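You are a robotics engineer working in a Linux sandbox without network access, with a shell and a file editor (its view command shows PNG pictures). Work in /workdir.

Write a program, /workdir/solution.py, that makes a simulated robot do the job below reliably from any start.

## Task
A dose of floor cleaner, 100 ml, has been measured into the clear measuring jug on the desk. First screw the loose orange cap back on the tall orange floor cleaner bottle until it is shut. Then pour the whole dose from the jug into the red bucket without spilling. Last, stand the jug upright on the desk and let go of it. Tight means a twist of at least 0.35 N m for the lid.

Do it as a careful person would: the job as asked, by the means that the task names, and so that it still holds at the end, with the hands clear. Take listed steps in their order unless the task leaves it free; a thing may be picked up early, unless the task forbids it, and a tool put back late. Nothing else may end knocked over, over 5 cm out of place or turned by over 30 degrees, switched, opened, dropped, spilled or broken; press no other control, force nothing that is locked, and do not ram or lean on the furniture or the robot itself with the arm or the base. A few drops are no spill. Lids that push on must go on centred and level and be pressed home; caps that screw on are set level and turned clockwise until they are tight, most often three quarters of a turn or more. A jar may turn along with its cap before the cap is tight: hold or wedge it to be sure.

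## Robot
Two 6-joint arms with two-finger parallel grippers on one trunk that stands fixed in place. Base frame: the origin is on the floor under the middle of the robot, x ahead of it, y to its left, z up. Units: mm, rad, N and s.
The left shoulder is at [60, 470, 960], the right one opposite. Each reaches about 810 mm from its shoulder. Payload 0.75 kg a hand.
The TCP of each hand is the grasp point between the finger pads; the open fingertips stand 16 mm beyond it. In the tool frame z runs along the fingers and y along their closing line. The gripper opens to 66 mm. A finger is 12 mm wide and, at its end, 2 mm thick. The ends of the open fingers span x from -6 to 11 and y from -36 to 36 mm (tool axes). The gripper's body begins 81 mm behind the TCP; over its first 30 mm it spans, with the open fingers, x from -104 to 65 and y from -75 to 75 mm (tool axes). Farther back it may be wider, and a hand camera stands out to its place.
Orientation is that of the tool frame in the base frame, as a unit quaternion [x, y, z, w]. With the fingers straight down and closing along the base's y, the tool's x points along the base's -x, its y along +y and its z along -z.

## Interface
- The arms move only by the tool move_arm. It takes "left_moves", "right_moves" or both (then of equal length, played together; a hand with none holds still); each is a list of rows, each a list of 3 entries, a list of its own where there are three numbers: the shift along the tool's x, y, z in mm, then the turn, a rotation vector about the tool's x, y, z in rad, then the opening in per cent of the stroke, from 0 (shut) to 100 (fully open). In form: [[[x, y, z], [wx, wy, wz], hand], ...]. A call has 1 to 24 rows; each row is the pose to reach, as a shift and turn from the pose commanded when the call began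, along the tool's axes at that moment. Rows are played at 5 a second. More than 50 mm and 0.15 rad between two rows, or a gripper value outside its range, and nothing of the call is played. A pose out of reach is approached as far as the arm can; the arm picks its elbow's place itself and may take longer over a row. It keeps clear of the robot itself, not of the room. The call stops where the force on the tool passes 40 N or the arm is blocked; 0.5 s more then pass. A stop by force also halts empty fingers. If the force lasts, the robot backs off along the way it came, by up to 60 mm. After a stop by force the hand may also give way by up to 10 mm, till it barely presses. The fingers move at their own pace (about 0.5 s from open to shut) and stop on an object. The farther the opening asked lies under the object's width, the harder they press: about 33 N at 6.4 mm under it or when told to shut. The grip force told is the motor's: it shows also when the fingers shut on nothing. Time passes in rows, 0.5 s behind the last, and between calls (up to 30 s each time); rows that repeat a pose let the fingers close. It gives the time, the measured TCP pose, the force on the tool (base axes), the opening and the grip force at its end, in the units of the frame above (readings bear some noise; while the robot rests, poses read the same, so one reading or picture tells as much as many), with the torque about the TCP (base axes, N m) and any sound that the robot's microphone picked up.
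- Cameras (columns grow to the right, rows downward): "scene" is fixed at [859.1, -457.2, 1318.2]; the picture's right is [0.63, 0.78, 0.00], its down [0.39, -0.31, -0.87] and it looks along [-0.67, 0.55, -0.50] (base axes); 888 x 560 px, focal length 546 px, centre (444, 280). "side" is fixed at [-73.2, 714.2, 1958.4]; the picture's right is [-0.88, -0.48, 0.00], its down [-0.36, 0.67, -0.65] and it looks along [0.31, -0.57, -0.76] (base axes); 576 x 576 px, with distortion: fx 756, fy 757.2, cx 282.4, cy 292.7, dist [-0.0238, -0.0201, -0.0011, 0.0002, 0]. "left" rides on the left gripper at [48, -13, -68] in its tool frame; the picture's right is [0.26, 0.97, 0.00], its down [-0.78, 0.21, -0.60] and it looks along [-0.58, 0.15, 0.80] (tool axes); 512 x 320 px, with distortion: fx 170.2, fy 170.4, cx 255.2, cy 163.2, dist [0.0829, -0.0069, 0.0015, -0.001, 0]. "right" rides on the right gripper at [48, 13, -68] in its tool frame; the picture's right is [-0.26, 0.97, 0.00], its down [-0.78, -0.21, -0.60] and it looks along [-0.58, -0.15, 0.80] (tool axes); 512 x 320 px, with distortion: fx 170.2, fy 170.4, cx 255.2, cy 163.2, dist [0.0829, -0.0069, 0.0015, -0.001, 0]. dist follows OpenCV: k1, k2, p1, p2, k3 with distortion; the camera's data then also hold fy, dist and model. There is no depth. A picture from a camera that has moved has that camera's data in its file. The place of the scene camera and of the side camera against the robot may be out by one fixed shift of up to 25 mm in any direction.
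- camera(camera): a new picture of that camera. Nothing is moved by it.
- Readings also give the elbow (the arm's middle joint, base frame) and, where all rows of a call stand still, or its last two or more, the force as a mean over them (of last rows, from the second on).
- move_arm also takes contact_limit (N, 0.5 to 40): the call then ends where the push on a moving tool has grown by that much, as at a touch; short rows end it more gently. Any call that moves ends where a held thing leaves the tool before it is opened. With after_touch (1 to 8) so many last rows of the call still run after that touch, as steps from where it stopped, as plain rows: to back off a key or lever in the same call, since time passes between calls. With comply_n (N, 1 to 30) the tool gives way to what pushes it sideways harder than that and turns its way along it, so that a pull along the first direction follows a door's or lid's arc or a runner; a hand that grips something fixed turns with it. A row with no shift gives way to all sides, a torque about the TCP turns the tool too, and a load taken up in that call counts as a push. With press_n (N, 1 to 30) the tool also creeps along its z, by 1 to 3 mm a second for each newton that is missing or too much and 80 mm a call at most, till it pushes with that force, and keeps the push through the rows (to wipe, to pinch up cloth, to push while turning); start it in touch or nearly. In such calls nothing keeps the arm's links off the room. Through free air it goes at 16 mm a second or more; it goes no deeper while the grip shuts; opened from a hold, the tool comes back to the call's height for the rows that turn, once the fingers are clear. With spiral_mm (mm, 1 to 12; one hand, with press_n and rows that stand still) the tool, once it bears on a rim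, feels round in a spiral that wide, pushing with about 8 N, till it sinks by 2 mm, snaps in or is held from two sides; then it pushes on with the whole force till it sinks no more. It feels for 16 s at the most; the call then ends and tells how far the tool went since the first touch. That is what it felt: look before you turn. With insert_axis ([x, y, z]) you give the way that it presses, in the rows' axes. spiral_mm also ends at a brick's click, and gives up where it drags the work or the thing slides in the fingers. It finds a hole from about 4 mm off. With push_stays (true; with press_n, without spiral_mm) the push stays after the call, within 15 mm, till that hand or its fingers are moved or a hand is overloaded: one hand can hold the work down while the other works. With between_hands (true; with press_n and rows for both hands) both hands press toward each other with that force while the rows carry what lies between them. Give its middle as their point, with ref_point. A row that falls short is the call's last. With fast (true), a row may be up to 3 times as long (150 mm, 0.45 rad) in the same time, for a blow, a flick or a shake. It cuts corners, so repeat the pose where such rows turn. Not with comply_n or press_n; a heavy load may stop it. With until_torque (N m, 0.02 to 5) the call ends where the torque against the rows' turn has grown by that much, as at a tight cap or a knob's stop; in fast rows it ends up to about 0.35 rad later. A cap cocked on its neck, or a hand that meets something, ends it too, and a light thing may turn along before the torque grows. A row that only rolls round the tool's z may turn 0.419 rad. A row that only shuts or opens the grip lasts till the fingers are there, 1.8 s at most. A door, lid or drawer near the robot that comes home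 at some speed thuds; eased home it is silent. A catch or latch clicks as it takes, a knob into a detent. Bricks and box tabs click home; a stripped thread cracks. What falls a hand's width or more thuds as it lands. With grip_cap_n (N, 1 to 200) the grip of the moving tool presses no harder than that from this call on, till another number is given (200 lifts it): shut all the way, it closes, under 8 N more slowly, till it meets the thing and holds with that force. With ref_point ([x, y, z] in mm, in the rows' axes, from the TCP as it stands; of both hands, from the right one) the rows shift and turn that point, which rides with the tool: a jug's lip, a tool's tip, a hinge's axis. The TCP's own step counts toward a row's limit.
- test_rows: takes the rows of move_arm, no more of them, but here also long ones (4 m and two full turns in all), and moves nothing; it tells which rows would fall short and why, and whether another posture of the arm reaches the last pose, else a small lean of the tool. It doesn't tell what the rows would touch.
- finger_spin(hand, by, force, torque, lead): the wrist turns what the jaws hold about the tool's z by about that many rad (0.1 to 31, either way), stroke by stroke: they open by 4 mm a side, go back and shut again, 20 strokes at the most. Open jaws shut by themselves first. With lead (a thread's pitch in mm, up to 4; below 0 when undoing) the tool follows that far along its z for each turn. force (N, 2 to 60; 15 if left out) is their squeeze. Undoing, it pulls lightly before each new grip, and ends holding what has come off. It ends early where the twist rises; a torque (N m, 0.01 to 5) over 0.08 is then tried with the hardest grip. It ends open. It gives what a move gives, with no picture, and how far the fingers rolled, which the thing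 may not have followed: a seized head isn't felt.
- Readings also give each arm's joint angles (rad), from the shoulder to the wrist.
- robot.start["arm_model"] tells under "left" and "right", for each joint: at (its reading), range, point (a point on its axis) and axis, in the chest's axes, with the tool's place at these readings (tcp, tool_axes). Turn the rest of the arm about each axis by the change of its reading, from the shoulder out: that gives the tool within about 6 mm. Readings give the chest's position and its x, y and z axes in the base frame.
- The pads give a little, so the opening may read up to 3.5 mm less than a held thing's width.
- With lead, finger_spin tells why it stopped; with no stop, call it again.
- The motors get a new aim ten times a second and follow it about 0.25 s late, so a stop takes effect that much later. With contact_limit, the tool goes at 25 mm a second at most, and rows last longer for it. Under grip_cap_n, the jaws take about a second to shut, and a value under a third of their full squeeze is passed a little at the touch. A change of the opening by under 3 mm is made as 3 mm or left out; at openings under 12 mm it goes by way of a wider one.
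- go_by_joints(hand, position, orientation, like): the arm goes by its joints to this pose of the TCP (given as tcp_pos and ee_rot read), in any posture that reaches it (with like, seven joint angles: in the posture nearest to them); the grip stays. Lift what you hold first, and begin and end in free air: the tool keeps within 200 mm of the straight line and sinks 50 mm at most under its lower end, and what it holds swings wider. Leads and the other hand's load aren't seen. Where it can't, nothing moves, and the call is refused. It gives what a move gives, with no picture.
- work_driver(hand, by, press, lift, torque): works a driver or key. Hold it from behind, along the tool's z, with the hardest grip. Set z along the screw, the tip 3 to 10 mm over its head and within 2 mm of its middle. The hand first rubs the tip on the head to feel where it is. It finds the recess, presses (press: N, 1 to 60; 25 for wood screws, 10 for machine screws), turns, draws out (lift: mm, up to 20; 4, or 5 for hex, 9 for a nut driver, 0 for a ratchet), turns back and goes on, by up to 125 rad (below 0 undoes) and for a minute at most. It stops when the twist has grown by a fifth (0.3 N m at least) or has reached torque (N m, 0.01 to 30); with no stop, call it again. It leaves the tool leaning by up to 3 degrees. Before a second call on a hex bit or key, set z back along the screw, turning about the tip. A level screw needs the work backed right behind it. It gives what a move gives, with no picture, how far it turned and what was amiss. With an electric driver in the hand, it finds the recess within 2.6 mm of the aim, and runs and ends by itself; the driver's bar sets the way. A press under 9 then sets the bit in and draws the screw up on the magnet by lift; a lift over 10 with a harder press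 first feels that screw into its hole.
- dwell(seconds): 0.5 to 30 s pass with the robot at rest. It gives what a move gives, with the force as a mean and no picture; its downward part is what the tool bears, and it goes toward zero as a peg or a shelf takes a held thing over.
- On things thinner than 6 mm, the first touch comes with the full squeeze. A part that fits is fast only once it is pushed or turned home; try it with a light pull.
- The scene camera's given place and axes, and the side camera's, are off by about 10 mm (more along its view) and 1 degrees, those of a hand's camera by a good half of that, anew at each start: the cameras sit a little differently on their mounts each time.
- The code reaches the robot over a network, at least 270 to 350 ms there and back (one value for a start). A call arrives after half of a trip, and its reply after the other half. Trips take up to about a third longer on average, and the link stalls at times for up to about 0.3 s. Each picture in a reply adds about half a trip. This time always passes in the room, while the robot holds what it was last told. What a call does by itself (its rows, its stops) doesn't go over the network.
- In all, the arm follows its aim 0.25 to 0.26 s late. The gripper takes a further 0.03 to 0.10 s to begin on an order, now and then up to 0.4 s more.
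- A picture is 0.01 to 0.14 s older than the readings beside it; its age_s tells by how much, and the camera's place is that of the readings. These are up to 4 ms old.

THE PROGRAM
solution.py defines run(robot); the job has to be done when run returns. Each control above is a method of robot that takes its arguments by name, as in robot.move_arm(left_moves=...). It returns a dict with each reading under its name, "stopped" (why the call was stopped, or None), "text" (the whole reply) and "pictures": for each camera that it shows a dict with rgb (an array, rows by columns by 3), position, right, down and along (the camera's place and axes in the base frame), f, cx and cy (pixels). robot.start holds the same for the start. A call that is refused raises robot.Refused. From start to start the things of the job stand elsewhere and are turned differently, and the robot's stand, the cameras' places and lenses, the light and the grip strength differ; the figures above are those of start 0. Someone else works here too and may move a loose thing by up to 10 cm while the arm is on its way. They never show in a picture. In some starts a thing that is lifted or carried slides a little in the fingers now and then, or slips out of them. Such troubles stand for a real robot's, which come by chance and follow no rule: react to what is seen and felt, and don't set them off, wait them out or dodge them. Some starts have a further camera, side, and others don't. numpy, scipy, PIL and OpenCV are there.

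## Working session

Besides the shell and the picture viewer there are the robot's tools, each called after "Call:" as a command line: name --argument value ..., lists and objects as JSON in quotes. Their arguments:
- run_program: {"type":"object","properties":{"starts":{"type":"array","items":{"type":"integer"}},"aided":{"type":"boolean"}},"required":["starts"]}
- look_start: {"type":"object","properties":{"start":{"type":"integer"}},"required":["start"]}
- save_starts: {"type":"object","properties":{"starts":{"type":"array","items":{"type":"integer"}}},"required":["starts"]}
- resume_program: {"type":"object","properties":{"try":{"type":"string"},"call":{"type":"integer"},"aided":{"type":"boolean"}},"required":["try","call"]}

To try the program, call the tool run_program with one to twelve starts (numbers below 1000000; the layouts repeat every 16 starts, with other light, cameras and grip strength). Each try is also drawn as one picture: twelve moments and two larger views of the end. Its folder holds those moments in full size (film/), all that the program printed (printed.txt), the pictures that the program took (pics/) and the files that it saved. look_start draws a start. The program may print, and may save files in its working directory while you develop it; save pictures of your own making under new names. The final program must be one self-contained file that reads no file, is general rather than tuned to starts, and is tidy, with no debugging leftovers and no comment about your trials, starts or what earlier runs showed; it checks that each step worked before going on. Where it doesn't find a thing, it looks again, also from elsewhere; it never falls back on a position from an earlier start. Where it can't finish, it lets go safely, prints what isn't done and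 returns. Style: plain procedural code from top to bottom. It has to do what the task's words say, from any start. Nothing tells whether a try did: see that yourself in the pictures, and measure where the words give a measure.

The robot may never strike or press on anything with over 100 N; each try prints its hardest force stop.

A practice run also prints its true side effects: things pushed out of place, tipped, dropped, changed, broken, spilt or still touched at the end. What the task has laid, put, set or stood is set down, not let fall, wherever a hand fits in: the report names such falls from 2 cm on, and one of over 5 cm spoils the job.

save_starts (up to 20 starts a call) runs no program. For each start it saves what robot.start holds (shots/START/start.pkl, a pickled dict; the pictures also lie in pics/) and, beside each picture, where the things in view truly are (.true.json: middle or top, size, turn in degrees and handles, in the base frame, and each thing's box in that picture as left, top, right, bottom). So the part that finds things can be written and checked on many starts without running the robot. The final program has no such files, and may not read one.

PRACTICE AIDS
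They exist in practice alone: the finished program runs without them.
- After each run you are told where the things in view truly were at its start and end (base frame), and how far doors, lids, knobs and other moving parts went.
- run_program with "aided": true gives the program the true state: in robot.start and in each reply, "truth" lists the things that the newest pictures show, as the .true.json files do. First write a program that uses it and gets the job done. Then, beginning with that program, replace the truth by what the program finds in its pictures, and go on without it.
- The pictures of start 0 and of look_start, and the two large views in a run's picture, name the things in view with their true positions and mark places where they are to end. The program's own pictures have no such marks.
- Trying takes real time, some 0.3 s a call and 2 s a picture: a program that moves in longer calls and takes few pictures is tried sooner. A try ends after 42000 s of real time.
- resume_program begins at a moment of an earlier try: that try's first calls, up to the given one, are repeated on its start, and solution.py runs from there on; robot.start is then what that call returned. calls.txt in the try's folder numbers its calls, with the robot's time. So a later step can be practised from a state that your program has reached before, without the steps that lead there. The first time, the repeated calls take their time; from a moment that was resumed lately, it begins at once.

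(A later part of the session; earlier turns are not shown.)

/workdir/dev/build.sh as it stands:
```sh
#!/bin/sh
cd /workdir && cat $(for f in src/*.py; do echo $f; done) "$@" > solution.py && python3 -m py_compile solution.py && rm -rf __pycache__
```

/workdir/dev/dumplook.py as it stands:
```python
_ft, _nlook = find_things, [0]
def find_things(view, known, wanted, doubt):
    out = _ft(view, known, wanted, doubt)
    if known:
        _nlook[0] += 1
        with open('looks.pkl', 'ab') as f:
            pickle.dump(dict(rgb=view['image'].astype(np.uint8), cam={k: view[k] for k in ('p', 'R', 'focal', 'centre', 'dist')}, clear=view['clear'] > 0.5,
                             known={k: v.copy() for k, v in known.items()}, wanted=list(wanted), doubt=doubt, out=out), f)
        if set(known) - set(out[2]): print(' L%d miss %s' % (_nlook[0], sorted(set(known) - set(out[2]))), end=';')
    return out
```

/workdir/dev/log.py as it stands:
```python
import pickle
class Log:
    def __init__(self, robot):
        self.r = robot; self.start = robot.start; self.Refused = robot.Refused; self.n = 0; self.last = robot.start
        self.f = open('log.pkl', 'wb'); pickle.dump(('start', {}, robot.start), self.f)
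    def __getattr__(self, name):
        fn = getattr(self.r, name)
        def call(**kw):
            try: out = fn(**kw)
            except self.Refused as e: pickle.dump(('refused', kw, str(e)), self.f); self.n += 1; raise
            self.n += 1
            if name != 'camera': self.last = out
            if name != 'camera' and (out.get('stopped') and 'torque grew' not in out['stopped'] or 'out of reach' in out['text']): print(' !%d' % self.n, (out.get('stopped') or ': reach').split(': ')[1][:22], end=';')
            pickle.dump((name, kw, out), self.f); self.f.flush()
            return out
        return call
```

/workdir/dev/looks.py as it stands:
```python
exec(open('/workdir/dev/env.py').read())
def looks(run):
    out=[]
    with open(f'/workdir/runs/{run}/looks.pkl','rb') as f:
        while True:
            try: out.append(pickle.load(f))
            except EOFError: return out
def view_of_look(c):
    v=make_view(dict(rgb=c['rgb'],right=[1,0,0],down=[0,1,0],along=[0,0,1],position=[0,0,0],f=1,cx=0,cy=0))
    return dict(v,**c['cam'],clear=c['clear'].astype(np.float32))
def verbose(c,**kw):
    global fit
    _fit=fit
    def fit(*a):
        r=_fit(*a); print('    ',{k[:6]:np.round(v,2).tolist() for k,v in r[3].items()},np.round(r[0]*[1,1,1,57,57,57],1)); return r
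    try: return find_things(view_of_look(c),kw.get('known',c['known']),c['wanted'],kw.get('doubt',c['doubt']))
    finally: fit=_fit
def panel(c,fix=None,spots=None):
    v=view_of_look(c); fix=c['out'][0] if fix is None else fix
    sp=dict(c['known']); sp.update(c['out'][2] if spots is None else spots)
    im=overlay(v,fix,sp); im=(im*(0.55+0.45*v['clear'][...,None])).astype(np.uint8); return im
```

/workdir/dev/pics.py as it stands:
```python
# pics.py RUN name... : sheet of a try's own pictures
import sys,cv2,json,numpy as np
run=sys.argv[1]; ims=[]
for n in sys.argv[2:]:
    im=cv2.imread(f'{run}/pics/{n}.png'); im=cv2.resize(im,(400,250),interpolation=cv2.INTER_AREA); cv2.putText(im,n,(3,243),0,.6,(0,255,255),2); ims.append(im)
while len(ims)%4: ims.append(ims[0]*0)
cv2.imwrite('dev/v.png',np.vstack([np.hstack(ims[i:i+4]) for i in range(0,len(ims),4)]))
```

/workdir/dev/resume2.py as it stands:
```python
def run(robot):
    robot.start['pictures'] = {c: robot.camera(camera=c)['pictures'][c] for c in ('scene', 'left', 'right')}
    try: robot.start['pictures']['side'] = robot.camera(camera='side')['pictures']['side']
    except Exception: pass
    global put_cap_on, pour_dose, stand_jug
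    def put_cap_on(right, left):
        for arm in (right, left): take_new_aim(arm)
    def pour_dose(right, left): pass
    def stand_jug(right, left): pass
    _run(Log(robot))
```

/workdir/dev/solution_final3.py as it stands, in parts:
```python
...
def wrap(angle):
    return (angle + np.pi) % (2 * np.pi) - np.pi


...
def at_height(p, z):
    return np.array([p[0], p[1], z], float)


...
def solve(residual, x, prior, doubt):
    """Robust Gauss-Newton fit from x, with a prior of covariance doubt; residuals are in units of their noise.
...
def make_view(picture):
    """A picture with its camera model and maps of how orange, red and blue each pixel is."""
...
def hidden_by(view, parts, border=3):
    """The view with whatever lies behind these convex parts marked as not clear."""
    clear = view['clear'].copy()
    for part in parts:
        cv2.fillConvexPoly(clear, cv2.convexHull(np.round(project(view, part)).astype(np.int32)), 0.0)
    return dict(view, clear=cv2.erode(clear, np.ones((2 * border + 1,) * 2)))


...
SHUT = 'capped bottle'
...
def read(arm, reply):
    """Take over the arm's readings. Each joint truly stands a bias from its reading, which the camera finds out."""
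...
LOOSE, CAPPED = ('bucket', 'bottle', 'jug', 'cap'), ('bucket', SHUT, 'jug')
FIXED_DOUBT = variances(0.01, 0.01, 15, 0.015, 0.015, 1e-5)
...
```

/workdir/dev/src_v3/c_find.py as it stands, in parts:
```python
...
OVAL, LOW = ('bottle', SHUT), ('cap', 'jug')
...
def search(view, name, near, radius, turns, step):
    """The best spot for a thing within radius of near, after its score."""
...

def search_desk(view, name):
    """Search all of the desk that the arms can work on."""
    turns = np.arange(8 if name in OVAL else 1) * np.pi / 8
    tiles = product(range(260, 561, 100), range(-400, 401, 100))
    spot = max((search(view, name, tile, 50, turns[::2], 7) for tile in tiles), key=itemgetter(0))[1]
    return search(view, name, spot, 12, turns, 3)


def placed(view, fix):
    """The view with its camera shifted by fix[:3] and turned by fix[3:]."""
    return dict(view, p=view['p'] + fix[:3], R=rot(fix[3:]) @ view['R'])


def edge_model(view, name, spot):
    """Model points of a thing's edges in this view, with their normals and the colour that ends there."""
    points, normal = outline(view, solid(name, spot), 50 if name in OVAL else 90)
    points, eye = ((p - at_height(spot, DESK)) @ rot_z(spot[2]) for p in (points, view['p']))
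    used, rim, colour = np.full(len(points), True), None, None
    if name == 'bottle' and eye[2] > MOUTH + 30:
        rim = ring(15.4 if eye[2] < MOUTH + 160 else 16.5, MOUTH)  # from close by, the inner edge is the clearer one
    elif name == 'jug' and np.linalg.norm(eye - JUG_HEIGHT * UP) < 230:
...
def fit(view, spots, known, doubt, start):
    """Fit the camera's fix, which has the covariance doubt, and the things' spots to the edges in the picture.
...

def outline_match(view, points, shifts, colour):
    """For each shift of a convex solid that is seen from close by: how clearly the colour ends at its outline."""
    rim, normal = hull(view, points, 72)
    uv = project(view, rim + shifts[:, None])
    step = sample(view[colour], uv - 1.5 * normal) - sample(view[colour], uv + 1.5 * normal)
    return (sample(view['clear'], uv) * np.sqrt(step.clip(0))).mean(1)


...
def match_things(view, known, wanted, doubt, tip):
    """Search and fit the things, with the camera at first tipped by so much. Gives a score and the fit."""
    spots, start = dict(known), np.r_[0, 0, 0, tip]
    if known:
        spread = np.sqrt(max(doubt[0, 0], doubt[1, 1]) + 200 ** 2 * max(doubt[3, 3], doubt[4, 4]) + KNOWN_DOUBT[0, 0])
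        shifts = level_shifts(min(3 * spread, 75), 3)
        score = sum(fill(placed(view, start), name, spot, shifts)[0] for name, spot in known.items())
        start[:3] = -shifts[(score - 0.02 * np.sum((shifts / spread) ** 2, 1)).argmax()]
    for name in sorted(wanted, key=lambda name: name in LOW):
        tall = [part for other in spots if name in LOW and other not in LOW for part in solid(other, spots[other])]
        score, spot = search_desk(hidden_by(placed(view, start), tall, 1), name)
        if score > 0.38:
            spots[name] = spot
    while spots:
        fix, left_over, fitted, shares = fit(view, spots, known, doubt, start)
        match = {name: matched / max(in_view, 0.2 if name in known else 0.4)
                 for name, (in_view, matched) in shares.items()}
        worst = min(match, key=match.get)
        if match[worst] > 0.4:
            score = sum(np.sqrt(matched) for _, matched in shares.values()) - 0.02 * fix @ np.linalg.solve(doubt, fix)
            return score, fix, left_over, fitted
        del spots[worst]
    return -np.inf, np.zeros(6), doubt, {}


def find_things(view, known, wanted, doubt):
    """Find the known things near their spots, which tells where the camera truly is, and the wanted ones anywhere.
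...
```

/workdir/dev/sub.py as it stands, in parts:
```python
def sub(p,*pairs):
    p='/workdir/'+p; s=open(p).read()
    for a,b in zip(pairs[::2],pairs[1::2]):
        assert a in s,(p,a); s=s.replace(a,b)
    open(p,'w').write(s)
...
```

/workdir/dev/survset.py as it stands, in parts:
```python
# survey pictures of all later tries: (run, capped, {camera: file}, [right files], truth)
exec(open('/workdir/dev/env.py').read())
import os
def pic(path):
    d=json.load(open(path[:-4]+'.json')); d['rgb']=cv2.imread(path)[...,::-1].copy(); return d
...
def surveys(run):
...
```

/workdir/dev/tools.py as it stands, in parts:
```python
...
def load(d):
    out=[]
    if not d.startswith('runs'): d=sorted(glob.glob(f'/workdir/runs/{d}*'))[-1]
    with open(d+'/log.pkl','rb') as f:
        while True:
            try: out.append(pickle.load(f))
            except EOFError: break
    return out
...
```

```bash
cd /workdir && cp -r src dev/src_final3 && cat > /tmp/e.py <<'EOF'
exec(open('/workdir/dev/sub.py').read())
sub('src/c_find.py','''def search_desk(view, name):
    """Search all of the desk that the arms can work on."""
    turns = np.arange(8 if name in OVAL else 1) * np.pi / 8
    tiles = product(range(260, 561, 100), range(-400, 401, 100))
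    spot = max((search(view, name, tile, 50, turns[::2], 7) for tile in tiles), key=itemgetter(0))[1]
    return search(view, name, spot, 12, turns, 3)


''','')
sub('src/c_find.py','''def outline_match(''','''def search_desk(view, name):
    """The spot of a thing anywhere on the desk that the arms can work on. None if it is not seen.

    Glare and labels can mislead the search by colour, so the bottle is also tried against the edges in every turn."""
    turns = np.arange(8 if name in OVAL else 1) * np.pi / 8
    tiles = product(range(260, 561, 100), range(-400, 401, 100))
    near = max((search(view, name, tile, 50, turns[::2], 7) for tile in tiles), key=itemgetter(0))[1]
    score, spot = search(view, name, near, 12, turns, 3)
    if score < 0.38:
        return None
    if name not in OVAL:
        return spot
    fits = []
    for score, spot in [(score, spot)] + [search(view, name, spot, 42, [turn], 3) for turn in turns]:
        spots, shares = fit(view, {name: spot}, {}, 1e-8 * np.eye(6), np.zeros(6))[2:]
        fits.append((shares[name][1] + 0.2 * score, spots[name]))
    return max(fits, key=itemgetter(0))[1]


def outline_match(''')
sub('src/c_find.py','''        score, spot = search_desk(hidden_by(placed(view, start), tall, 1), name)
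        if score > 0.38:
''','''        spot = search_desk(hidden_by(placed(view, start), tall, 1), name)
        if spot is not None:
''')
EOF
python3 /tmp/e.py && cat > dev/multitest2.py <<'EOF'
exec(open('/workdir/dev/survset.py').read().split("if __name__")[0])
if sys.argv[1]=='old': exec(open('/workdir/dev/src_final3/c_find.py').read())
from multiprocessing import Pool
cv2.setNumThreads(1)
S=pickle.load(open('/workdir/dev/survset.pkl','rb'))
S+=[('/workdir/runs/055_start8013',True,*s) for s in surveys('/workdir/runs/055_start8013')[2:6]]
def one(k):
    run,capped,fixed,_=S[k]; out={}
    for cam,f in fixed.items():
        v=make_view(pic(f)); t=time.process_time(); fix,_,sp=find_things(v,{},CAPPED if capped else LOOSE,FIXED_DOUBT); t=time.process_time()-t
        sh=fit(v,sp,sp,FIXED_DOUBT,fix)[3] if sp else {}
        out[cam]=(fix,sp,sh,t)
    return run,capped,out
if __name__=='__main__':
    t=time.time()
    with Pool(2) as p: R=p.map(one,range(len(S)),4)
    pickle.dump(R,open(f'/workdir/dev/multi_{sys.argv[1]}.pkl','wb')); print(time.time()-t)
EOF
export OMP_NUM_THREADS=1 OPENBLAS_NUM_THREADS=1; timeout 280 python3 dev/multitest2.py old; timeout 290 python3 dev/multitest2.py new
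cat > dev/multicmp.py <<'EOF'
exec(open('/workdir/dev/env.py').read())
O,N=(pickle.load(open(f'/workdir/dev/multi_{k}.pkl','rb')) for k in('old','new')); T=[]
def f(o,n): return '%d,%d,%d m%.2f'%(*o[1][n][:2],np.degrees(o[1][n][2])%180,o[2][n][1]) if n in o[1] else 'none'
for (run,capped,a),(_,_,b) in zip(O,N):
    for cam in a:
        T.append((a[cam][3],b[cam][3]))
        for n in set(a[cam][1])|set(b[cam][1]):
            if n not in a[cam][1] or n not in b[cam][1] or np.hypot(*(a[cam][1][n]-b[cam][1][n])[:2])>8 or abs(wrap(2*(a[cam][1][n]-b[cam][1][n])[2]))>0.6:
                print(run[-13:].replace('start',''),n[:6],cam,f(a[cam],n),'->',f(b[cam],n),'| other',[f(b[c],n) for c in b if c!=cam])
print(np.mean(T,0),np.max(T,0))
EOF
python3 dev/multicmp.py
```

```text
143.257004737854
210.7556552886963
s/034_11 bottle side 460,-106,97 m0.91 -> 454,-98,98 m0.91 | other ['470,-108,98 m0.99']
s/034_11 cap side 323,-160,178 m1.00 -> 318,-154,173 m1.00 | other ['332,-159,176 m1.00']
s/034_11 bucket scene 417,260,138 m0.80 -> 417,263,158 m0.72 | other ['none']
s/034_11 jug scene 351,14,171 m0.99 -> 354,22,169 m0.98 | other ['336,21,142 m0.93']
ns/034_8 cap side 326,-128,8 m1.00 -> 316,-143,178 m1.00 | other ['324,-157,2 m0.96']
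ns/034_8 bottle side 443,-83,67 m0.93 -> 435,-97,67 m0.94 | other ['442,-111,67 m0.99']
ns/034_8 bucket side 401,308,174 m0.66 -> 393,296,169 m0.61 | other ['397,283,174 m0.79']
ns/034_8 capped side 442,-86,65 m0.95 -> 434,-104,65 m0.95 | other ['440,-123,63 m0.96']
ns/034_8 bucket side 400,307,0 m0.66 -> 392,293,17 m0.67 | other ['397,273,179 m0.82']
ns/034_9 bucket scene 362,182,160 m0.76 -> 364,181,6 m0.78 | other ['none']
ns/034_9 jug scene 321,-38,1 m0.79 -> 323,-40,28 m0.77 | other ['none']
ns/034_9 jug scene 317,-42,32 m0.82 -> 315,-40,3 m0.81 | other ['none']
ns/034_9 bucket scene 359,179,160 m0.73 -> 357,180,3 m0.76 | other ['none']
s/035_10 bucket scene 373,227,175 m0.85 -> 372,223,23 m0.87 | other ['385,241,179 m0.52']
s/035_10 bucket scene 371,211,26 m0.85 -> 371,216,8 m0.82 | other ['379,243,162 m0.55']
s/035_12 jug scene 422,24,0 m0.78 -> 419,24,159 m0.79 | other ['409,47,146 m0.89']
s/035_12 capped scene 474,-187,54 m0.46 -> 524,-170,138 m0.78 | other ['506,-143,139 m0.74']
s/035_12 jug scene 404,9,179 m0.78 -> 426,24,3 m0.73 | other ['405,46,158 m0.83']
s/035_12 bucket scene 447,209,172 m0.76 -> 470,224,177 m0.79 | other ['444,245,3 m0.60']
s/035_12 capped scene 472,-186,57 m0.46 -> 520,-165,137 m0.79 | other ['507,-143,139 m0.74']
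s/035_12 jug scene 403,8,169 m0.78 -> 424,24,176 m0.72 | other ['407,42,164 m0.86']
s/035_12 bucket scene 447,208,0 m0.79 -> 468,224,3 m0.80 | other ['446,242,173 m0.62']
s/035_25 jug scene 311,-47,159 m0.88 -> 310,-45,177 m0.89 | other ['299,-31,6 m0.90']
ns/035_6 bucket side 383,220,141 m0.58 -> 385,217,168 m0.57 | other ['388,218,165 m0.88']
ns/035_6 bucket side 389,276,164 m0.46 -> 387,276,2 m0.46 | other ['398,273,10 m0.91']
ns/035_6 bucket side 390,276,151 m0.47 -> 390,276,4 m0.47 | other ['398,272,8 m0.91']
s/036_14 bucket scene 423,286,20 m0.73 -> 425,287,177 m0.73 | other ['414,297,168 m0.88']
s/036_15 cap scene 297,-167,168 m1.00 -> 297,-167,14 m1.00 | other ['309,-162,172 m0.70']
s/036_15 cap side 308,-165,14 m0.69 -> 309,-162,172 m0.70 | other ['297,-167,14 m1.00']
s/036_15 jug side 347,53,170 m0.80 -> 347,55,8 m0.79 | other ['338,53,163 m0.70']
s/036_15 jug scene 339,55,177 m0.70 -> 340,55,154 m0.71 | other ['345,46,171 m0.81']
s/036_15 jug scene 340,53,154 m0.72 -> 338,55,174 m0.71 | other ['341,49,2 m0.78']
ns/036_6 cap scene 283,-233,171 m1.00 -> 283,-234,12 m1.00 | other ['280,-225,7 m0.90']
ns/036_8 cap side 325,-130,179 m1.00 -> 316,-146,8 m1.00 | other ['324,-156,176 m0.96']
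ns/036_8 bottle side 442,-85,67 m0.93 -> 435,-99,67 m0.93 | other ['442,-110,67 m0.99']
ns/036_8 bucket side 400,306,174 m0.66 -> 393,294,177 m0.65 | other ['397,284,176 m0.82']
ns/036_8 capped side 430,-118,161 m0.95 -> 438,-100,161 m0.96 | other ['444,-119,163 m0.94']
ns/036_8 bucket side 386,280,176 m0.66 -> 394,294,175 m0.67 | other ['397,274,0 m0.82']
ns/036_8 jug scene 361,54,14 m0.84 -> 360,54,175 m0.83 | other []
s/037_17 bucket side 404,253,19 m0.82 -> 402,252,164 m0.83 | other ['414,260,3 m0.79']
s/037_18 capped scene 441,-199,31 m0.48 -> 423,-242,45 m0.49 | other ['none']
s/037_21 jug scene 480,38,46 m0.72 -> 479,39,16 m0.72 | other ['462,48,162 m0.86']
s/037_21 jug side 460,48,0 m0.86 -> 462,48,162 m0.86 | other ['479,39,16 m0.72']
s/037_27 jug side 352,4,132 m0.98 -> 353,3,177 m0.98 | other ['330,73,168 m0.93']
s/037_30 jug scene 356,76,169 m0.79 -> 357,73,152 m0.80 | other ['362,73,13 m0.87']
s/038_17 bucket side 403,253,3 m0.82 -> 405,253,27 m0.81 | other ['414,261,17 m0.81']
s/038_18 cap side 380,-117,4 m1.00 -> 381,-116,162 m1.00 | other ['369,-115,171 m1.00']
s/038_22 cap scene 275,-251,3 m1.00 -> 275,-252,37 m1.00 | other ['none']
s/038_22 bucket scene 378,196,173 m0.72 -> 378,194,23 m0.71 | other ['383,230,169 m0.78']
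s/038_22 bucket scene 378,199,174 m0.65 -> 377,186,1 m0.64 | other ['381,227,175 m0.74']
s/038_22 jug scene 321,-47,13 m0.93 -> 322,-56,172 m0.91 | other ['none']
s/038_22 bucket scene 377,201,0 m0.69 -> 377,178,11 m0.64 | other ['379,227,3 m0.80']
s/038_26 bucket side 397,209,20 m0.82 -> 396,209,168 m0.82 | other ['394,212,172 m0.87']
s/038_28 jug scene 425,45,4 m0.83 -> 423,46,32 m0.81 | other ['410,68,171 m0.87']
s/038_29 cap side 265,-244,21 m1.00 -> 266,-244,4 m1.00 | other ['261,-242,4 m1.00']
s/038_29 jug side 304,-25,169 m0.93 -> 305,-24,17 m0.92 | other ['304,-22,179 m1.00']
s/038_36 jug scene 416,108,4 m0.94 -> 424,109,5 m0.92 | other ['430,86,173 m0.84']
s/038_41 cap side 292,-234,155 m0.98 -> 292,-234,22 m0.99 | other ['303,-223,17 m1.00']
s/038_41 jug side none -> 341,-37,13 m0.49 | other ['341,-24,5 m0.86']
s/038_41 bucket side 373,186,171 m0.66 -> 373,185,14 m0.65 | other ['372,199,179 m0.77']
/039_100 cap side 355,-156,169 m1.00 -> 355,-156,49 m1.00 | other ['357,-156,176 m1.00']
/039_100 bucket side 430,265,3 m0.82 -> 430,265,27 m0.81 | other ['440,265,0 m0.89']
/039_101 capped side 412,-97,142 m0.61 -> 412,-98,176 m0.59 | other ['460,-90,147 m0.96']
/039_102 jug side 587,-311,22 m0.50 -> 587,-310,0 m0.50 | other ['338,10,178 m1.00']
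/039_104 jug scene 397,111,177 m0.99 -> 396,119,3 m0.99 | other ['376,107,0 m0.89']
/039_104 bucket scene 432,335,155 m0.75 -> 430,344,166 m0.75 | other ['407,328,5 m0.85']
/039_105 cap scene 285,-236,20 m0.69 -> 286,-236,166 m0.69 | other ['283,-230,10 m1.00']
/039_105 bucket side 369,182,3 m0.53 -> 370,185,162 m0.53 | other ['367,184,179 m0.81']
/039_105 bucket scene 369,184,28 m0.83 -> 370,183,178 m0.84 | other ['370,174,146 m0.46']
/039_106 bucket side 396,214,3 m0.48 -> 399,210,161 m0.46 | other ['405,219,11 m0.77']
/039_106 bucket side 400,209,5 m0.48 -> 399,209,167 m0.44 | other ['412,225,12 m0.84']
/039_107 jug scene 330,-23,162 m0.73 -> 333,-31,3 m0.74 | other ['346,-10,6 m0.93']
/039_107 bucket scene 396,216,5 m0.84 -> 398,207,177 m0.86 | other ['410,230,178 m0.63']
/039_107 capped side 442,-132,175 m0.66 -> 435,-124,174 m0.65 | other ['429,-151,173 m0.90']
/039_107 jug side 346,-8,10 m0.94 -> 339,-2,14 m0.94 | other ['330,-26,176 m0.74']
/039_107 bucket side 409,231,9 m0.62 -> 402,236,4 m0.62 | other ['395,213,6 m0.83']
/041_109 jug scene 321,-26,168 m0.94 -> 318,-26,20 m0.93 | other ['322,-9,145 m0.84']
/041_109 capped side 373,-171,145 m0.59 -> 390,-191,148 m0.69 | other ['391,-209,152 m0.96']
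/041_109 bucket side 347,201,147 m0.50 -> 352,200,129 m0.47 | other ['348,179,19 m0.68']
/041_109 capped side 378,-172,145 m0.69 -> 388,-185,147 m0.67 | other ['396,-210,151 m0.94']
/041_111 cap scene 314,-175,16 m1.00 -> 314,-174,171 m1.00 | other ['321,-171,156 m0.99']
/041_111 cap side 320,-171,175 m0.99 -> 321,-171,156 m0.99 | other ['314,-174,171 m1.00']
/041_112 cap side 308,-238,177 m0.72 -> 308,-238,158 m0.72 | other ['296,-242,5 m1.00']
/041_112 bucket side 406,204,14 m0.72 -> 406,204,31 m0.69 | other ['403,196,14 m0.88']
/041_112 capped side 418,-148,157 m0.80 -> 421,-141,156 m0.78 | other ['403,-161,155 m1.00']
/041_113 jug side 368,35,177 m0.97 -> 364,38,156 m0.97 | other ['375,34,15 m0.92']
/041_113 capped side 355,-81,159 m0.66 -> 349,-76,158 m0.66 | other ['366,-85,159 m1.00']
/041_115 bucket scene 431,263,175 m0.76 -> 429,262,156 m0.81 | other ['432,262,164 m0.85']
/041_115 jug scene 415,42,159 m0.63 -> 416,41,0 m0.61 | other ['423,44,1 m0.93']
042_5000 jug side 358,87,170 m0.46 -> 358,87,146 m0.46 | other ['369,73,6 m0.92']
042_5001 jug scene 341,-44,162 m1.00 -> 340,-35,174 m1.00 | other ['328,-43,166 m0.96']
042_5001 bucket scene 376,179,175 m0.72 -> 375,188,163 m0.68 | other ['363,179,174 m0.87']
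042_5002 jug scene 344,35,166 m0.99 -> 344,37,4 m0.99 | other ['322,50,3 m0.84']
042_5006 cap scene 313,-148,165 m1.00 -> 313,-149,15 m1.00 | other ['331,-141,6 m1.00']
042_5006 jug scene 351,70,40 m0.66 -> 351,69,19 m0.67 | other ['none']
042_5007 capped side 381,-129,143 m0.59 -> 414,-164,149 m0.69 | other ['425,-162,149 m0.92']
042_5007 jug side 340,30,3 m0.97 -> 346,19,176 m0.98 | other ['351,20,4 m0.98']
042_5007 bucket side none -> 388,218,0 m0.41 | other ['388,220,162 m0.83']
042_5007 capped side 384,-139,142 m0.57 -> 411,-162,149 m0.67 | other ['425,-162,149 m0.92']
042_5011 cap side 456,-126,6 m0.64 -> none | other ['298,-204,6 m1.00']
042_5011 bucket side 408,256,60 m0.77 -> 407,255,21 m0.74 | other ['397,232,172 m0.78']
049_6000 bucket side 424,249,23 m0.50 -> 425,247,3 m0.54 | other ['428,224,4 m0.50']
049_6001 jug scene 370,43,7 m0.86 -> 369,42,25 m0.86 | other ['357,33,175 m0.98']
049_6001 cap side 315,-186,176 m1.00 -> 315,-186,138 m1.00 | other ['332,-177,3 m1.00']
049_6001 jug side 358,33,20 m0.98 -> 357,33,175 m0.98 | other ['369,42,25 m0.86']
049_6001 bucket side 412,246,171 m0.81 -> 411,246,10 m0.79 | other ['422,259,5 m0.79']
049_6002 cap side 371,-144,170 m1.00 -> 371,-143,10 m1.00 | other ['376,-151,171 m1.00']
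049_6002 capped scene 459,-89,168 m0.85 -> 464,-104,169 m0.69 | other ['464,-103,171 m0.90']
049_6002 jug scene 408,68,5 m0.67 -> 414,50,2 m0.70 | other ['none']
049_6002 bucket scene 443,296,169 m0.73 -> 449,277,170 m0.83 | other ['450,276,6 m0.83']
049_6004 cap side 367,-116,27 m1.00 -> 368,-115,9 m1.00 | other ['369,-113,170 m1.00']
049_6004 bucket side 447,307,34 m0.81 -> 448,308,8 m0.79 | other ['448,307,178 m0.84']
049_6005 bottle side 437,-86,140 m0.84 -> 436,-92,175 m0.80 | other ['417,-103,147 m1.00']
049_6005 bucket side 410,271,25 m0.64 -> 410,268,3 m0.64 | other ['392,262,0 m0.89']
049_6005 jug scene 455,48,164 m0.80 -> 455,48,14 m0.77 | other []
049_6005 jug side 468,56,157 m0.60 -> 470,57,178 m0.60 | other ['454,47,171 m0.79']
049_6006 cap side 243,-236,6 m1.00 -> 242,-235,165 m1.00 | other ['261,-238,177 m1.00']
049_6008 jug scene 376,87,52 m0.77 -> 376,86,35 m0.78 | other ['380,100,178 m0.69']
049_6009 jug scene 311,-38,8 m0.74 -> 310,-36,33 m0.74 | other ['313,-20,16 m0.96']
049_6009 jug scene 304,-33,36 m0.73 -> 304,-34,6 m0.73 | other ['311,-23,12 m0.99']
049_6010 jug scene 375,34,179 m0.98 -> 375,32,17 m0.98 | other ['none']
050_7004 jug side 400,19,170 m0.93 -> 399,18,13 m0.94 | other ['400,18,1 m0.81']
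050_7004 capped side 499,-167,153 m0.72 -> 508,-176,154 m0.77 | other ['521,-188,154 m1.00']
050_7005 bucket side 315,191,177 m0.72 -> 316,186,154 m0.76 | other ['319,164,170 m0.68']
050_7008 jug scene 358,-15,42 m0.60 -> 361,-15,9 m0.61 | other ['none']
050_7008 jug scene 344,-7,21 m0.61 -> 347,-11,3 m0.59 | other ['none']
050_7012 jug side 419,105,152 m0.98 -> 420,105,173 m0.98 | other ['407,95,165 m0.87']
050_7013 capped side 405,-141,145 m0.65 -> 411,-148,146 m0.64 | other ['403,-130,149 m0.83']
050_7013 jug side 440,7,168 m0.59 -> 447,2,142 m0.59 | other ['431,18,173 m0.79']
050_7013 bucket side 385,220,30 m0.65 -> 391,215,32 m0.64 | other ['373,231,176 m0.94']
050_7013 bucket side 384,222,24 m0.65 -> 383,222,46 m0.66 | other ['366,228,171 m0.92']
050_7014 cap side 276,-239,6 m1.00 -> 276,-239,156 m1.00 | other ['267,-227,3 m1.00']
050_7015 jug scene 368,48,42 m0.70 -> 368,48,9 m0.68 | other ['none']
050_7015 bucket side 408,285,22 m0.55 -> 407,284,163 m0.57 | other ['404,272,178 m0.87']
053_7004 cap side 358,-200,25 m1.00 -> 359,-201,163 m1.00 | other ['358,-201,174 m1.00']
053_7004 capped side 486,-170,137 m0.79 -> 493,-177,139 m0.79 | other ['503,-183,140 m1.00']
053_7010 capped scene 462,-60,179 m1.00 -> 455,-49,179 m1.00 | other ['451,-58,176 m0.89']
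053_7010 jug scene 434,64,179 m0.96 -> 426,77,173 m0.93 | other ['425,66,172 m0.52']
053_7010 bucket scene 465,290,1 m0.83 -> 458,305,0 m0.80 | other ['462,295,0 m0.57']
053_7012 cap side 380,-117,25 m1.00 -> 380,-117,8 m1.00 | other ['366,-122,0 m1.00']
053_7012 jug side 420,105,158 m0.98 -> 420,106,1 m0.98 | other ['407,94,166 m0.88']
053_7015 cap side 331,-137,168 m1.00 -> 330,-137,9 m1.00 | other ['324,-149,12 m1.00']
053_7020 cap scene 373,-176,0 m1.00 -> 373,-176,159 m1.00 | other ['362,-155,179 m1.00']
053_7020 jug side 397,58,151 m0.98 -> 393,68,157 m0.99 | other ['415,43,174 m0.59']
053_7020 bucket side 439,258,12 m0.48 -> 436,266,2 m0.50 | other ['455,243,6 m0.76']
054_8000 cap scene 307,-202,162 m1.00 -> 306,-202,1 m1.00 | other ['324,-234,11 m1.00']
054_8003 bucket side 407,275,25 m0.66 -> 408,275,5 m0.65 | other ['414,262,8 m0.77']
054_8004 capped side 439,-100,137 m0.83 -> 450,-108,137 m0.82 | other ['446,-88,138 m1.00']
054_8004 jug side 379,92,162 m0.84 -> 389,86,1 m0.86 | other ['385,111,4 m0.92']
054_8004 bucket side 420,291,16 m0.70 -> 429,286,176 m0.68 | other ['425,311,179 m0.81']
054_8005 cap side 305,-157,167 m1.00 -> 310,-164,162 m1.00 | other ['308,-175,169 m1.00']
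054_8005 bottle side 406,-92,146 m0.94 -> 411,-99,146 m0.94 | other ['411,-112,146 m1.00']
054_8005 jug side 439,56,158 m0.84 -> 445,50,149 m0.86 | other ['445,38,2 m1.00']
054_8005 capped side 384,-82,142 m0.53 -> 412,-105,140 m0.68 | other ['410,-120,140 m1.00']
054_8005 jug side 438,51,176 m0.83 -> 444,49,156 m0.83 | other ['444,35,2 m1.00']
054_8006 bucket side 358,236,144 m0.51 -> 360,233,173 m0.51 | other ['354,249,17 m0.81']
054_8006 capped side 376,-83,154 m0.41 -> 404,-109,157 m0.59 | other ['410,-119,159 m0.94']
054_8006 bucket side 350,237,12 m0.49 -> 355,237,168 m0.50 | other ['352,237,0 m0.78']
054_8009 bucket side 340,213,18 m0.79 -> 339,214,177 m0.80 | other ['342,207,5 m0.69']
054_8009 capped scene 371,-180,149 m0.95 -> 361,-155,147 m0.97 | other ['363,-163,148 m0.90']
054_8009 jug scene 316,-28,165 m0.72 -> 307,-6,178 m0.69 | other ['306,-8,3 m0.60']
054_8009 bucket scene 351,203,14 m0.66 -> 337,213,3 m0.80 | other ['339,215,179 m0.82']
054_8010 capped side 434,-136,162 m0.66 -> 445,-145,163 m0.66 | other ['439,-149,164 m0.96']
054_8010 jug side 344,22,160 m0.80 -> 354,14,163 m0.81 | other ['345,11,2 m0.96']
054_8010 bucket side 385,222,163 m0.76 -> 394,215,167 m0.76 | other ['384,213,15 m0.80']
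054_8010 capped side 405,-106,122 m0.49 -> 441,-137,156 m0.60 | other ['445,-147,158 m1.00']
054_8010 jug side 339,26,173 m0.80 -> 350,18,164 m0.81 | other ['352,9,169 m0.92']
054_8010 bucket side 381,225,151 m0.77 -> 391,219,158 m0.75 | other ['390,211,6 m0.80']
054_8011 jug scene 322,12,9 m0.68 -> 322,12,171 m0.64 | other ['none']
054_8011 cap side 311,-140,143 m1.00 -> 312,-140,164 m1.00 | other ['309,-169,169 m1.00']
055_8012 capped side 483,-91,125 m0.61 -> 497,-112,138 m0.75 | other ['509,-136,140 m1.00']
055_8012 jug scene 408,61,141 m0.71 -> 407,64,168 m0.72 | other ['397,81,9 m0.82']
055_8012 capped side 488,-98,126 m0.72 -> 496,-111,133 m0.71 | other ['510,-134,137 m1.00']
055_8015 jug scene 355,51,15 m0.93 -> 355,50,175 m0.93 | other ['352,62,4 m0.73']
055_8013 capped scene 366,-198,6 m0.44 -> 396,-202,149 m0.90 | other ['386,-208,149 m0.91']
055_8013 capped scene 363,-200,179 m0.46 -> 398,-202,149 m0.88 | other ['386,-208,148 m0.95']
055_8013 jug scene 309,-25,168 m0.82 -> 314,-18,167 m0.83 | other ['304,-21,5 m1.00']
055_8013 bucket scene 336,185,9 m0.80 -> 341,192,5 m0.78 | other ['333,190,2 m0.89']
055_8013 capped scene 364,-199,1 m0.46 -> 399,-203,148 m0.88 | other ['388,-208,147 m0.95']
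055_8013 capped scene 363,-201,1 m0.46 -> 397,-201,147 m0.87 | other ['389,-210,144 m0.95']
055_8013 jug scene 309,-28,177 m0.83 -> 314,-17,3 m0.81 | other ['309,-23,20 m1.00']
055_8013 bucket scene 335,183,0 m0.79 -> 341,193,4 m0.77 | other ['337,188,8 m0.87']
[0.32 0.53] [0.5  0.78]
```

```bash
cd /workdir && sed -i "s/if set(known) - set(out\[2\]): print.*/if SHUT in known and SHUT not in out[2] or 'bottle' in known and 'bottle' not in out[2]: print(' L%d' % _nlook[0], end=';')/" dev/dumplook.py && dev/build.sh dev/log.py dev/wrap.py dev/dumplook.py dev/resume2.py; cat runs/054_start8009/printed.txt; python3 - <<'EOF'
import re
L=[l.split() for l in open('/workdir/runs/054_start8009/calls.txt')]
s=''.join('c' if l[-1]=='camera' else 'm' for l in L)
print([(m.start()+int(L[0][0]),m.group()) for m in re.finditer('c+mcmc',s)], L[0])
EOF
ls runs/054_start8009/pics/*.png | sed 's/.*\///;s/.png//' | tr '\n' ' '
```

```text
Trouble in screwing the cap tight: the capped bottle is not where it was.
The cap is tight, the dose is in the bucket and the jug stands on the desk.
[(3, 'ccmcmc'), (48, 'ccmcmc'), (111, 'ccmcmc'), (135, 'ccmcmc'), (202, 'ccmcmc')] ['1', '2.2', 's', 'move_arm']
000_left 000_right 000_scene 000_side 004_side 005_scene 007_right 010_right 013_scene 014_right 017_right 060_side 061_scene 063_right 066_right 070_scene 071_right 074_right 083_scene 084_right 087_right 133_side 134_scene 136_right 138_right 142_left 144_left 148_scene 149_left 152_left 160_side 161_scene 163_right 165_right 169_left 171_left 175_scene 176_left 180_left 187_scene 188_side 189_right 193_right 235_side 236_scene 238_right 240_right 243_left 246_left 249_scene 250_left 256_left 263_left 265_scene 266_left 271_scene 272_left 275_scene 276_left 278_scene 279_left 291_left 335_scene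 
```

Call:
resume_program --try "055_start8013" --call 115

```text
start 8013: the program ran to its end; ended at 344 s after 79 calls; force stops 0; side effects: none; picture: runs/057_start8013/film.png
truly, at the start (base frame, mm): cleaner bottle middle [386.0, -197.0, 854.0], turned -141.0 degrees; measuring jug middle [295.0, -10.0, 802.0], turned 180.0 degrees; bucket middle [340.0, 200.0, 862.0], turned 5.0 degrees; office desk top [350.0, 30.0, 730.0], turned -90.0 degrees; keyboard save key middle [385.0, -472.0, 746.0], slid to -0.0 (shut 0.0, open 2.0); keyboard print key middle [381.0, -524.0, 746.0], slid to -0.0 (shut 0.0, open 2.0); keyboard space key middle [388.0, -420.0, 746.0], slid to -0.0 (shut 0.0, open 2.0); keyboard v key middle [411.0, -470.0, 746.0], slid to -0.0 (shut 0.0, open 2.0); keyboard b key middle [410.0, -489.0, 746.0], slid to -0.0 (shut 0.0, open 2.0); keyboard c key middle [412.0, -451.0, 746.0], slid to -0.0 (shut 0.0, open 2.0); keyboard n key middle [408.0, -508.0, 746.0], slid to -0.0 (shut 0.0, open 2.0); keyboard x key middle [414.0, -432.0, 746.0], slid to -0.0 (shut 0.0, open 2.0); keyboard m key middle [407.0, -527.0, 746.0], slid to -0.0 (shut 0.0, open 2.0); keyboard z key middle [415.0, -413.0, 746.0], slid to -0.0 (shut 0.0, open 2.0); keyboard g key middle [429.0, -486.0, 746.0], slid to -0.0 (shut 0.0, open 2.0); keyboard f key middle [430.0, -467.0, 746.0], slid to -0.0 (shut 0.0, open 2.0)
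truly, at the end (base frame, mm): cleaner bottle middle [392.0, -191.0, 854.0], turned 142.0 degrees; measuring jug middle [295.0, -10.0, 802.0], turned 180.0 degrees; bucket middle [340.0, 200.0, 862.0], turned 5.0 degrees; office desk top [350.0, 30.0, 730.0], turned -90.0 degrees; lid middle [392.0, -191.0, 970.0], turned 52.0 degrees; bucket handle middle [350.0, 76.0, 968.0], turned to 93.0 degrees (shut 93.0, open -93.0); keyboard save key middle [385.0, -472.0, 746.0], slid to -0.0 (shut 0.0, open 2.0); keyboard space key middle [388.0, -420.0, 746.0], slid to -0.0 (shut 0.0, open 2.0)
truly, parts that move: keyboard save key slides from 0 (shut) to 2 (open) mm: -0 at the start, -0 to -0 on the way, -0 at the end; keyboard print key slides from 0 (shut) to 2 (open) mm: -0 at the start, -0 to -0 on the way, -0 at the end; keyboard space key slides from 0 (shut) to 2 (open) mm: -0 at the start, -0 to -0 on the way, -0 at the end; keyboard v key slides from 0 (shut) to 2 (open) mm: -0 at the start, -0 to -0 on the way, -0 at the end; keyboard b key slides from 0 (shut) to 2 (open) mm: -0 at the start, -0 to -0 on the way, -0 at the end; keyboard c key slides from 0 (shut) to 2 (open) mm: -0 at the start, -0 to -0 on the way, -0 at the end; keyboard n key slides from 0 (shut) to 2 (open) mm: -0 at the start, -0 to -0 on the way, -0 at the end; keyboard x key slides from 0 (shut) to 2 (open) mm: -0 at the start, -0 to -0 on the way, -0 at the end
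 2.38 2.37 0.59! 0.20!The cap is tight, the dose is in the bucket and the jug stands on the desk.
```

Call:
resume_program --try "054_start8009" --call 110

```text
start 8009: the program ran to its end; ended at 345 s after 74 calls; force stops 0; side effects: none; picture: runs/058_start8009/film.png
truly, at the start (base frame, mm): cleaner bottle middle [351.0, -219.0, 854.0], turned 68.0 degrees; measuring jug middle [302.0, -31.0, 802.0], turned 173.0 degrees; bucket middle [350.0, 190.0, 862.0], turned -90.0 degrees; office desk top [350.0, 30.0, 730.0], turned -90.0 degrees; bucket handle middle [226.0, 190.0, 968.0], turned to 93.0 degrees (shut 93.0, open -93.0); printer scan key middle [557.0, -112.0, 922.0], slid to -0.0 (shut 0.0, open 2.0); printer copy key middle [557.0, -76.0, 922.0], slid to -0.0 (shut 0.0, open 2.0); printer power key middle [557.0, -40.0, 922.0], slid to -0.0 (shut 0.0, open 2.0); ink hatch middle [646.0, -85.0, 936.0], turned to -0.0 degrees (shut 0.0, open 95.0)
truly, at the end (base frame, mm): cleaner bottle middle [371.0, -188.0, 854.0], turned 149.0 degrees; measuring jug middle [302.0, -31.0, 802.0], turned 173.0 degrees; bucket middle [350.0, 190.0, 862.0], turned -90.0 degrees; office desk top [350.0, 30.0, 730.0], turned -90.0 degrees; bucket handle middle [226.0, 190.0, 968.0], turned to 93.0 degrees (shut 93.0, open -93.0); lid middle [371.0, -188.0, 970.0], turned 134.0 degrees
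truly, parts that move: bucket handle turns from 93 (shut) to -93 (open) degrees: 93 at the start, 93 to 93 on the way, 93 at the end; printer scan key slides from 0 (shut) to 2 (open) mm: -0 at the start, -0 to -0 on the way, -0 at the end; printer copy key slides from 0 (shut) to 2 (open) mm: -0 at the start, -0 to -0 on the way, -0 at the end; printer power key slides from 0 (shut) to 2 (open) mm: -0 at the start, -0 to -0 on the way, -0 at the end; ink hatch turns from 0 (shut) to 95 (open) degrees: -0 at the start, -0 to -0 on the way, -0 at the end; keyboard z key slides from 0 (shut) to 2 (open) mm: -0 at the start, -0 to -0 on the way, -0 at the end; keyboard space key slides from 0 (shut) to 2 (open) mm: -0 at the start, -0 to -0 on the way, -0 at the end; keyboard a key slides from 0 (shut) to 2 (open) mm: -0 at the start, -0 to -0 on the way, -0 at the end
 2.39 2.36 0.40! 0.06!The cap is tight, the dose is in the bucket and the jug stands on the desk.
```

```bash
cd /workdir && cp dev/solution_final3.py solution.py && python3 dev/pics.py runs/054_start8009 149_left 152_left 176_left 180_left
```

```text
(no output)
```

View /workdir/dev/v.png

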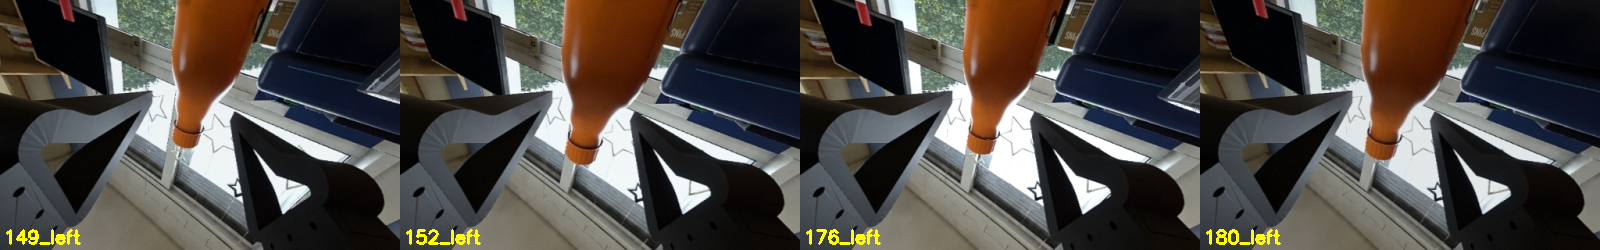

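```bash
cd /workdir && cat > dev/margins.py <<'EOF'
exec(open('/workdir/dev/looks.py').read())
ims=[]
for run in sys.argv[1:]:
    print(run,end=': ')
    for k,c in enumerate(looks(run)):
        n=[n for n in c['known'] if n in OVAL]
        if not n: continue
        n=n[0]; v=view_of_look(c); fix,_,sp=c['out']; d=np.linalg.norm(v['p']-at_height(c['known'][n],950))
        if d>230: continue
        if n not in sp: print('%d:MISS'%(k+1),end=' '); ims.append(panel(c)); continue
        sh=fit(v,sp,sp,c['doubt'],fix)[3][n]
        print('%d:%.2f/%.2f(%.0f)'%(k+1,sh[1]/max(sh[0],.2),sh[0],fix@np.linalg.solve(c['doubt'],fix)),end=' ')
        if sh[1]/max(sh[0],.2)<float(os.environ.get('LOW',.55)): ims.append(panel(c))
    print()
ims=ims[:6]
if ims:
    while len(ims)%3: ims.append(ims[0]*0)
    cv2.imwrite('/workdir/dev/v.png',np.vstack([np.hstack(ims[i:i+3]) for i in range(0,len(ims),3)])[...,::-1])
EOF
sed -i '1a import os' dev/margins.py; LOW=.7 python3 dev/margins.py 058_start8009 057_start8013
```

```text
058_start8009: 5:0.74/0.66(1) 6:0.62/0.62(2) 7:0.73/0.46(2) 8:0.81/0.56(1) 
057_start8013: 5:0.59/0.63(1) 6:0.62/0.62(0) 7:0.73/0.59(1) 8:0.90/0.65(0) 
```

View /workdir/dev/v.png

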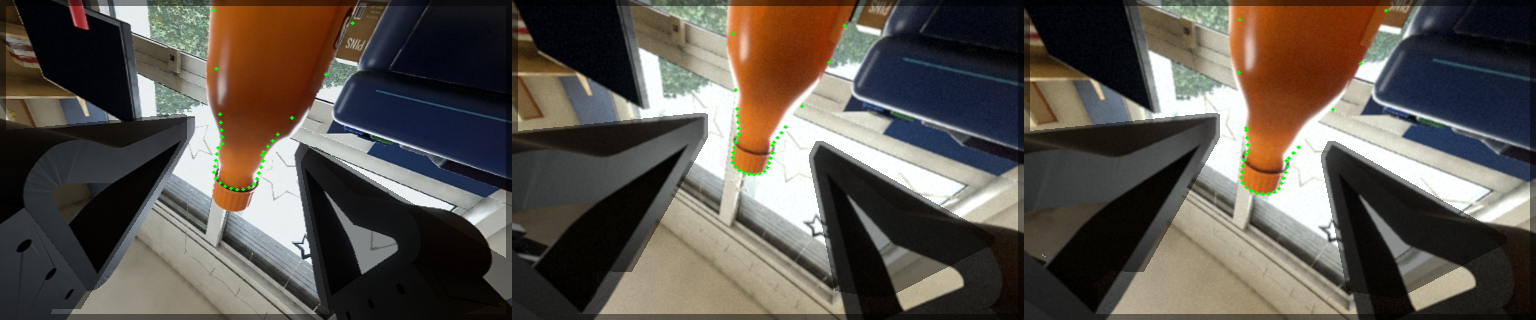

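```bash
cd /workdir && cat > /tmp/a.py <<'EOF'
exec(open('/workdir/dev/looks.py').read())
ims=[]
for run,k in (('058_start8009',5),('058_start8009',6),('057_start8013',5)):
    c=looks(run)[k-1]; print(run,k,np.round(np.sqrt(np.diag(c['doubt']))*[1,1,1,57,57,57],1),np.round(c['cam']['p']),np.round(c['known'][SHUT],2))
    v=view_of_look(c)
    for m in (1,4,9):
        fix,_,sp=find_things(v,c['known'],(),c['doubt']*m)
        if SHUT in sp:
            sh=fit(v,sp,sp,c['doubt']*m,fix)[3][SHUT]; print('  ',m,np.round(fix*[1,1,1,57,57,57],1),np.round(sp[SHUT],2),round(sh[1]/sh[0],2))
        ims.append(panel(c,fix,sp)[:240,130:400])
    for dz in (-12,-6,6,12):
        fix,_,sp,sh=fit(v,{SHUT:c['known'][SHUT]},c['known'],c['doubt'],np.r_[0,0,dz,0,0,0.]); print('   dz',dz,np.round(fix*[1,1,1,57,57,57],1),np.round(sp[SHUT],2),round(sh[SHUT][1]/sh[SHUT][0],2), round(fix@np.linalg.solve(c['doubt'],fix),1))
cv2.imwrite('/workdir/dev/v.png',np.vstack([np.hstack(ims[:6]),np.hstack(ims[6:]+[ims[0]*0]*3)])[...,::-1])
EOF
python3 /tmp/a.py; grep -n "def hold_pose" -A14 src/e_plan.py; grep -n "def plan_hold" -A26 src/e_plan.py
```

```text
058_start8009 5 [5.8 2.8 3.4 0.9 0.5 0.9] [ 226. -125.  880.] [ 373.22 -193.5     2.6 ]
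   1 [-2.7 -1.6  0.8 -0.  -0.3 -0.5] [ 373.71 -191.32    2.47] 0.74
   4 [-9.  -2.5 -5.  -0.6  0.4 -0.8] [ 375.07 -195.19    2.44] 0.73
   9 [-10.2  -1.4  -5.2  -0.3   0.4  -0.8] [ 374.79 -194.81    2.4 ] 0.74
   dz -12 [-3.9 -1.2 -1.2  0.1 -0.  -0.6] [ 374.82 -192.04    2.45] 0.72 0.7
   dz -6 [-4.  -1.2 -1.2  0.  -0.  -0.6] [ 374.97 -192.21    2.44] 0.73 0.7
   dz 6 [-4.  -1.2 -1.2  0.  -0.  -0.6] [ 374.97 -192.22    2.44] 0.73 0.7
   dz 12 [-4.  -1.2 -1.1  0.  -0.  -0.6] [ 374.94 -192.2     2.44] 0.73 0.7
058_start8009 6 [3.5 2.  2.5 0.6 0.5 0.6] [ 272. -142.  889.] [ 373.66 -190.96    2.47]
   1 [-2.1 -0.   1.8 -0.1 -0.3 -0.1] [ 379.16 -197.05    2.52] 0.62
   4 [-4.7  1.7  1.1  0.1 -0.5 -0. ] [ 377.36 -195.92    2.52] 0.59
   9 [-6.7  3.8 -0.8  0.8 -1.2  0.1] [ 376.39 -194.77    2.5 ] 0.66
   dz -12 [ 1.2  0.5 -3.5  0.5  0.2 -0.1] [ 370.07 -186.61    2.49] 0.47 2.4
   dz -6 [ 1.1  0.4 -3.3  0.4  0.2 -0.1] [ 370.02 -186.4     2.49] 0.48 2.3
   dz 6 [-2.2 -0.   1.7 -0.1 -0.2 -0.1] [ 379.24 -197.14    2.52] 0.57 1.5
   dz 12 [-2.3 -0.1  1.8 -0.2 -0.2 -0.1] [ 379.5  -197.08    2.45] 0.55 1.5
057_start8013 5 [5.9 2.8 3.4 0.9 0.5 0.9] [ 255. -137.  873.] [ 386.54 -197.41    2.54]
   1 [ 1.4  0.3  3.2 -0.5 -0.1  0.4] [ 387.82 -200.94    2.57] 0.59
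   4 [ 1.6  1.   3.9 -0.5 -0.1  0.5] [ 387.4  -199.48    2.59] 0.6
   9 [-6.   3.8 -1.8 -0.7  0.9  0.4] [ 389.15 -202.23    2.6 ] 0.76
   dz -12 [ 1.4  0.3  3.2 -0.5 -0.1  0.4] [ 387.82 -200.94    2.57] 0.58 1.1
   dz -6 [ 1.4  0.3  3.2 -0.5 -0.1  0.4] [ 387.82 -200.94    2.57] 0.58 1.1
   dz 6 [ 1.4  0.3  3.2 -0.5 -0.1  0.4] [ 387.82 -200.94    2.57] 0.58 1.1
   dz 12 [ 1.4  0.3  3.2 -0.5 -0.1  0.4] [ 387.82 -200.94    2.57] 0.58 1.1
168:def hold_pose(spot, hold):
169-    R = hand_down(hold['azimuth'], np.pi / 2 - hold['dip']) @ rot_z(hold['roll'])
170-    return at_height(spot, DESK + SHOULDER_GRIP), R
171-
172-
173-def plan_hold(things, name='bottle'):
174-    """How the left hand holds the bottle by its shoulder while the right hand turns the cap.
175-
176-    The fingers must close across the oval's thin way, or they ride up; the open bottle can be turned to suit them."""
177-    spot, options = things[name], []
178-    if spare_reach('right', twist_pose(spot)) < -14:
179-        return best_of([])
180-    strokes = {middle: twist_path(spot, middle) for middle in (-1.57, -0.8, 0.0, 0.8, 1.57)}
181-    for azimuth, dip, roll in product(np.radians(np.arange(-100, 41, 10)), (0.0, 0.07, 0.14), (0.0, np.pi)):
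182-        hold = dict(azimuth=azimuth, dip=dip, roll=roll, askew=wrap(2 * (azimuth - spot[2])) / 2)
173:def plan_hold(things, name='bottle'):
174-    """How the left hand holds the bottle by its shoulder while the right hand turns the cap.
175-
176-    The fingers must close across the oval's thin way, or they ride up; the open bottle can be turned to suit them."""
177-    spot, options = things[name], []
178-    if spare_reach('right', twist_pose(spot)) < -14:
179-        return best_of([])
180-    strokes = {middle: twist_path(spot, middle) for middle in (-1.57, -0.8, 0.0, 0.8, 1.57)}
181-    for azimuth, dip, roll in product(np.radians(np.arange(-100, 41, 10)), (0.0, 0.07, 0.14), (0.0, np.pi)):
182-        hold = dict(azimuth=azimuth, dip=dip, roll=roll, askew=wrap(2 * (azimuth - spot[2])) / 2)
183-        pose = hold_pose(spot, hold)
184-        path = straight('left', backed(pose, 70), pose)
185-        gap = clearance('left', path, hand_balls(OPEN), things, fingers_at=(name,))
186-        gap = min(gap, 0.7 * spare_reach('left', pose))
187-        for middle in strokes if gap > 0 else ():
188-            between = clearance('right', strokes[middle], hand_balls(48)[FINGER_BALLS:], things,
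189-                                place_balls('left', path[-1], hand_balls(48)), skip=(name,))
190-            cost = 10 * dip + 25 * min(abs(hold['askew']), ASKEW if name == 'bottle' else np.inf) ** 2 + abs(middle)
191-            options.append((min(gap, between), cost, dict(hold, middle=middle)))
192-    return best_of(options)
193-
194-
195-def room_after(things, name, shift):
196-    """The room for the rest of the job once the bottle is shifted, and the shift with the turn that this takes.
197-
198-    A straight arm cannot turn the cap about its axis, so half of its spare reach counts as room too."""
199-    spot = things[name]
```

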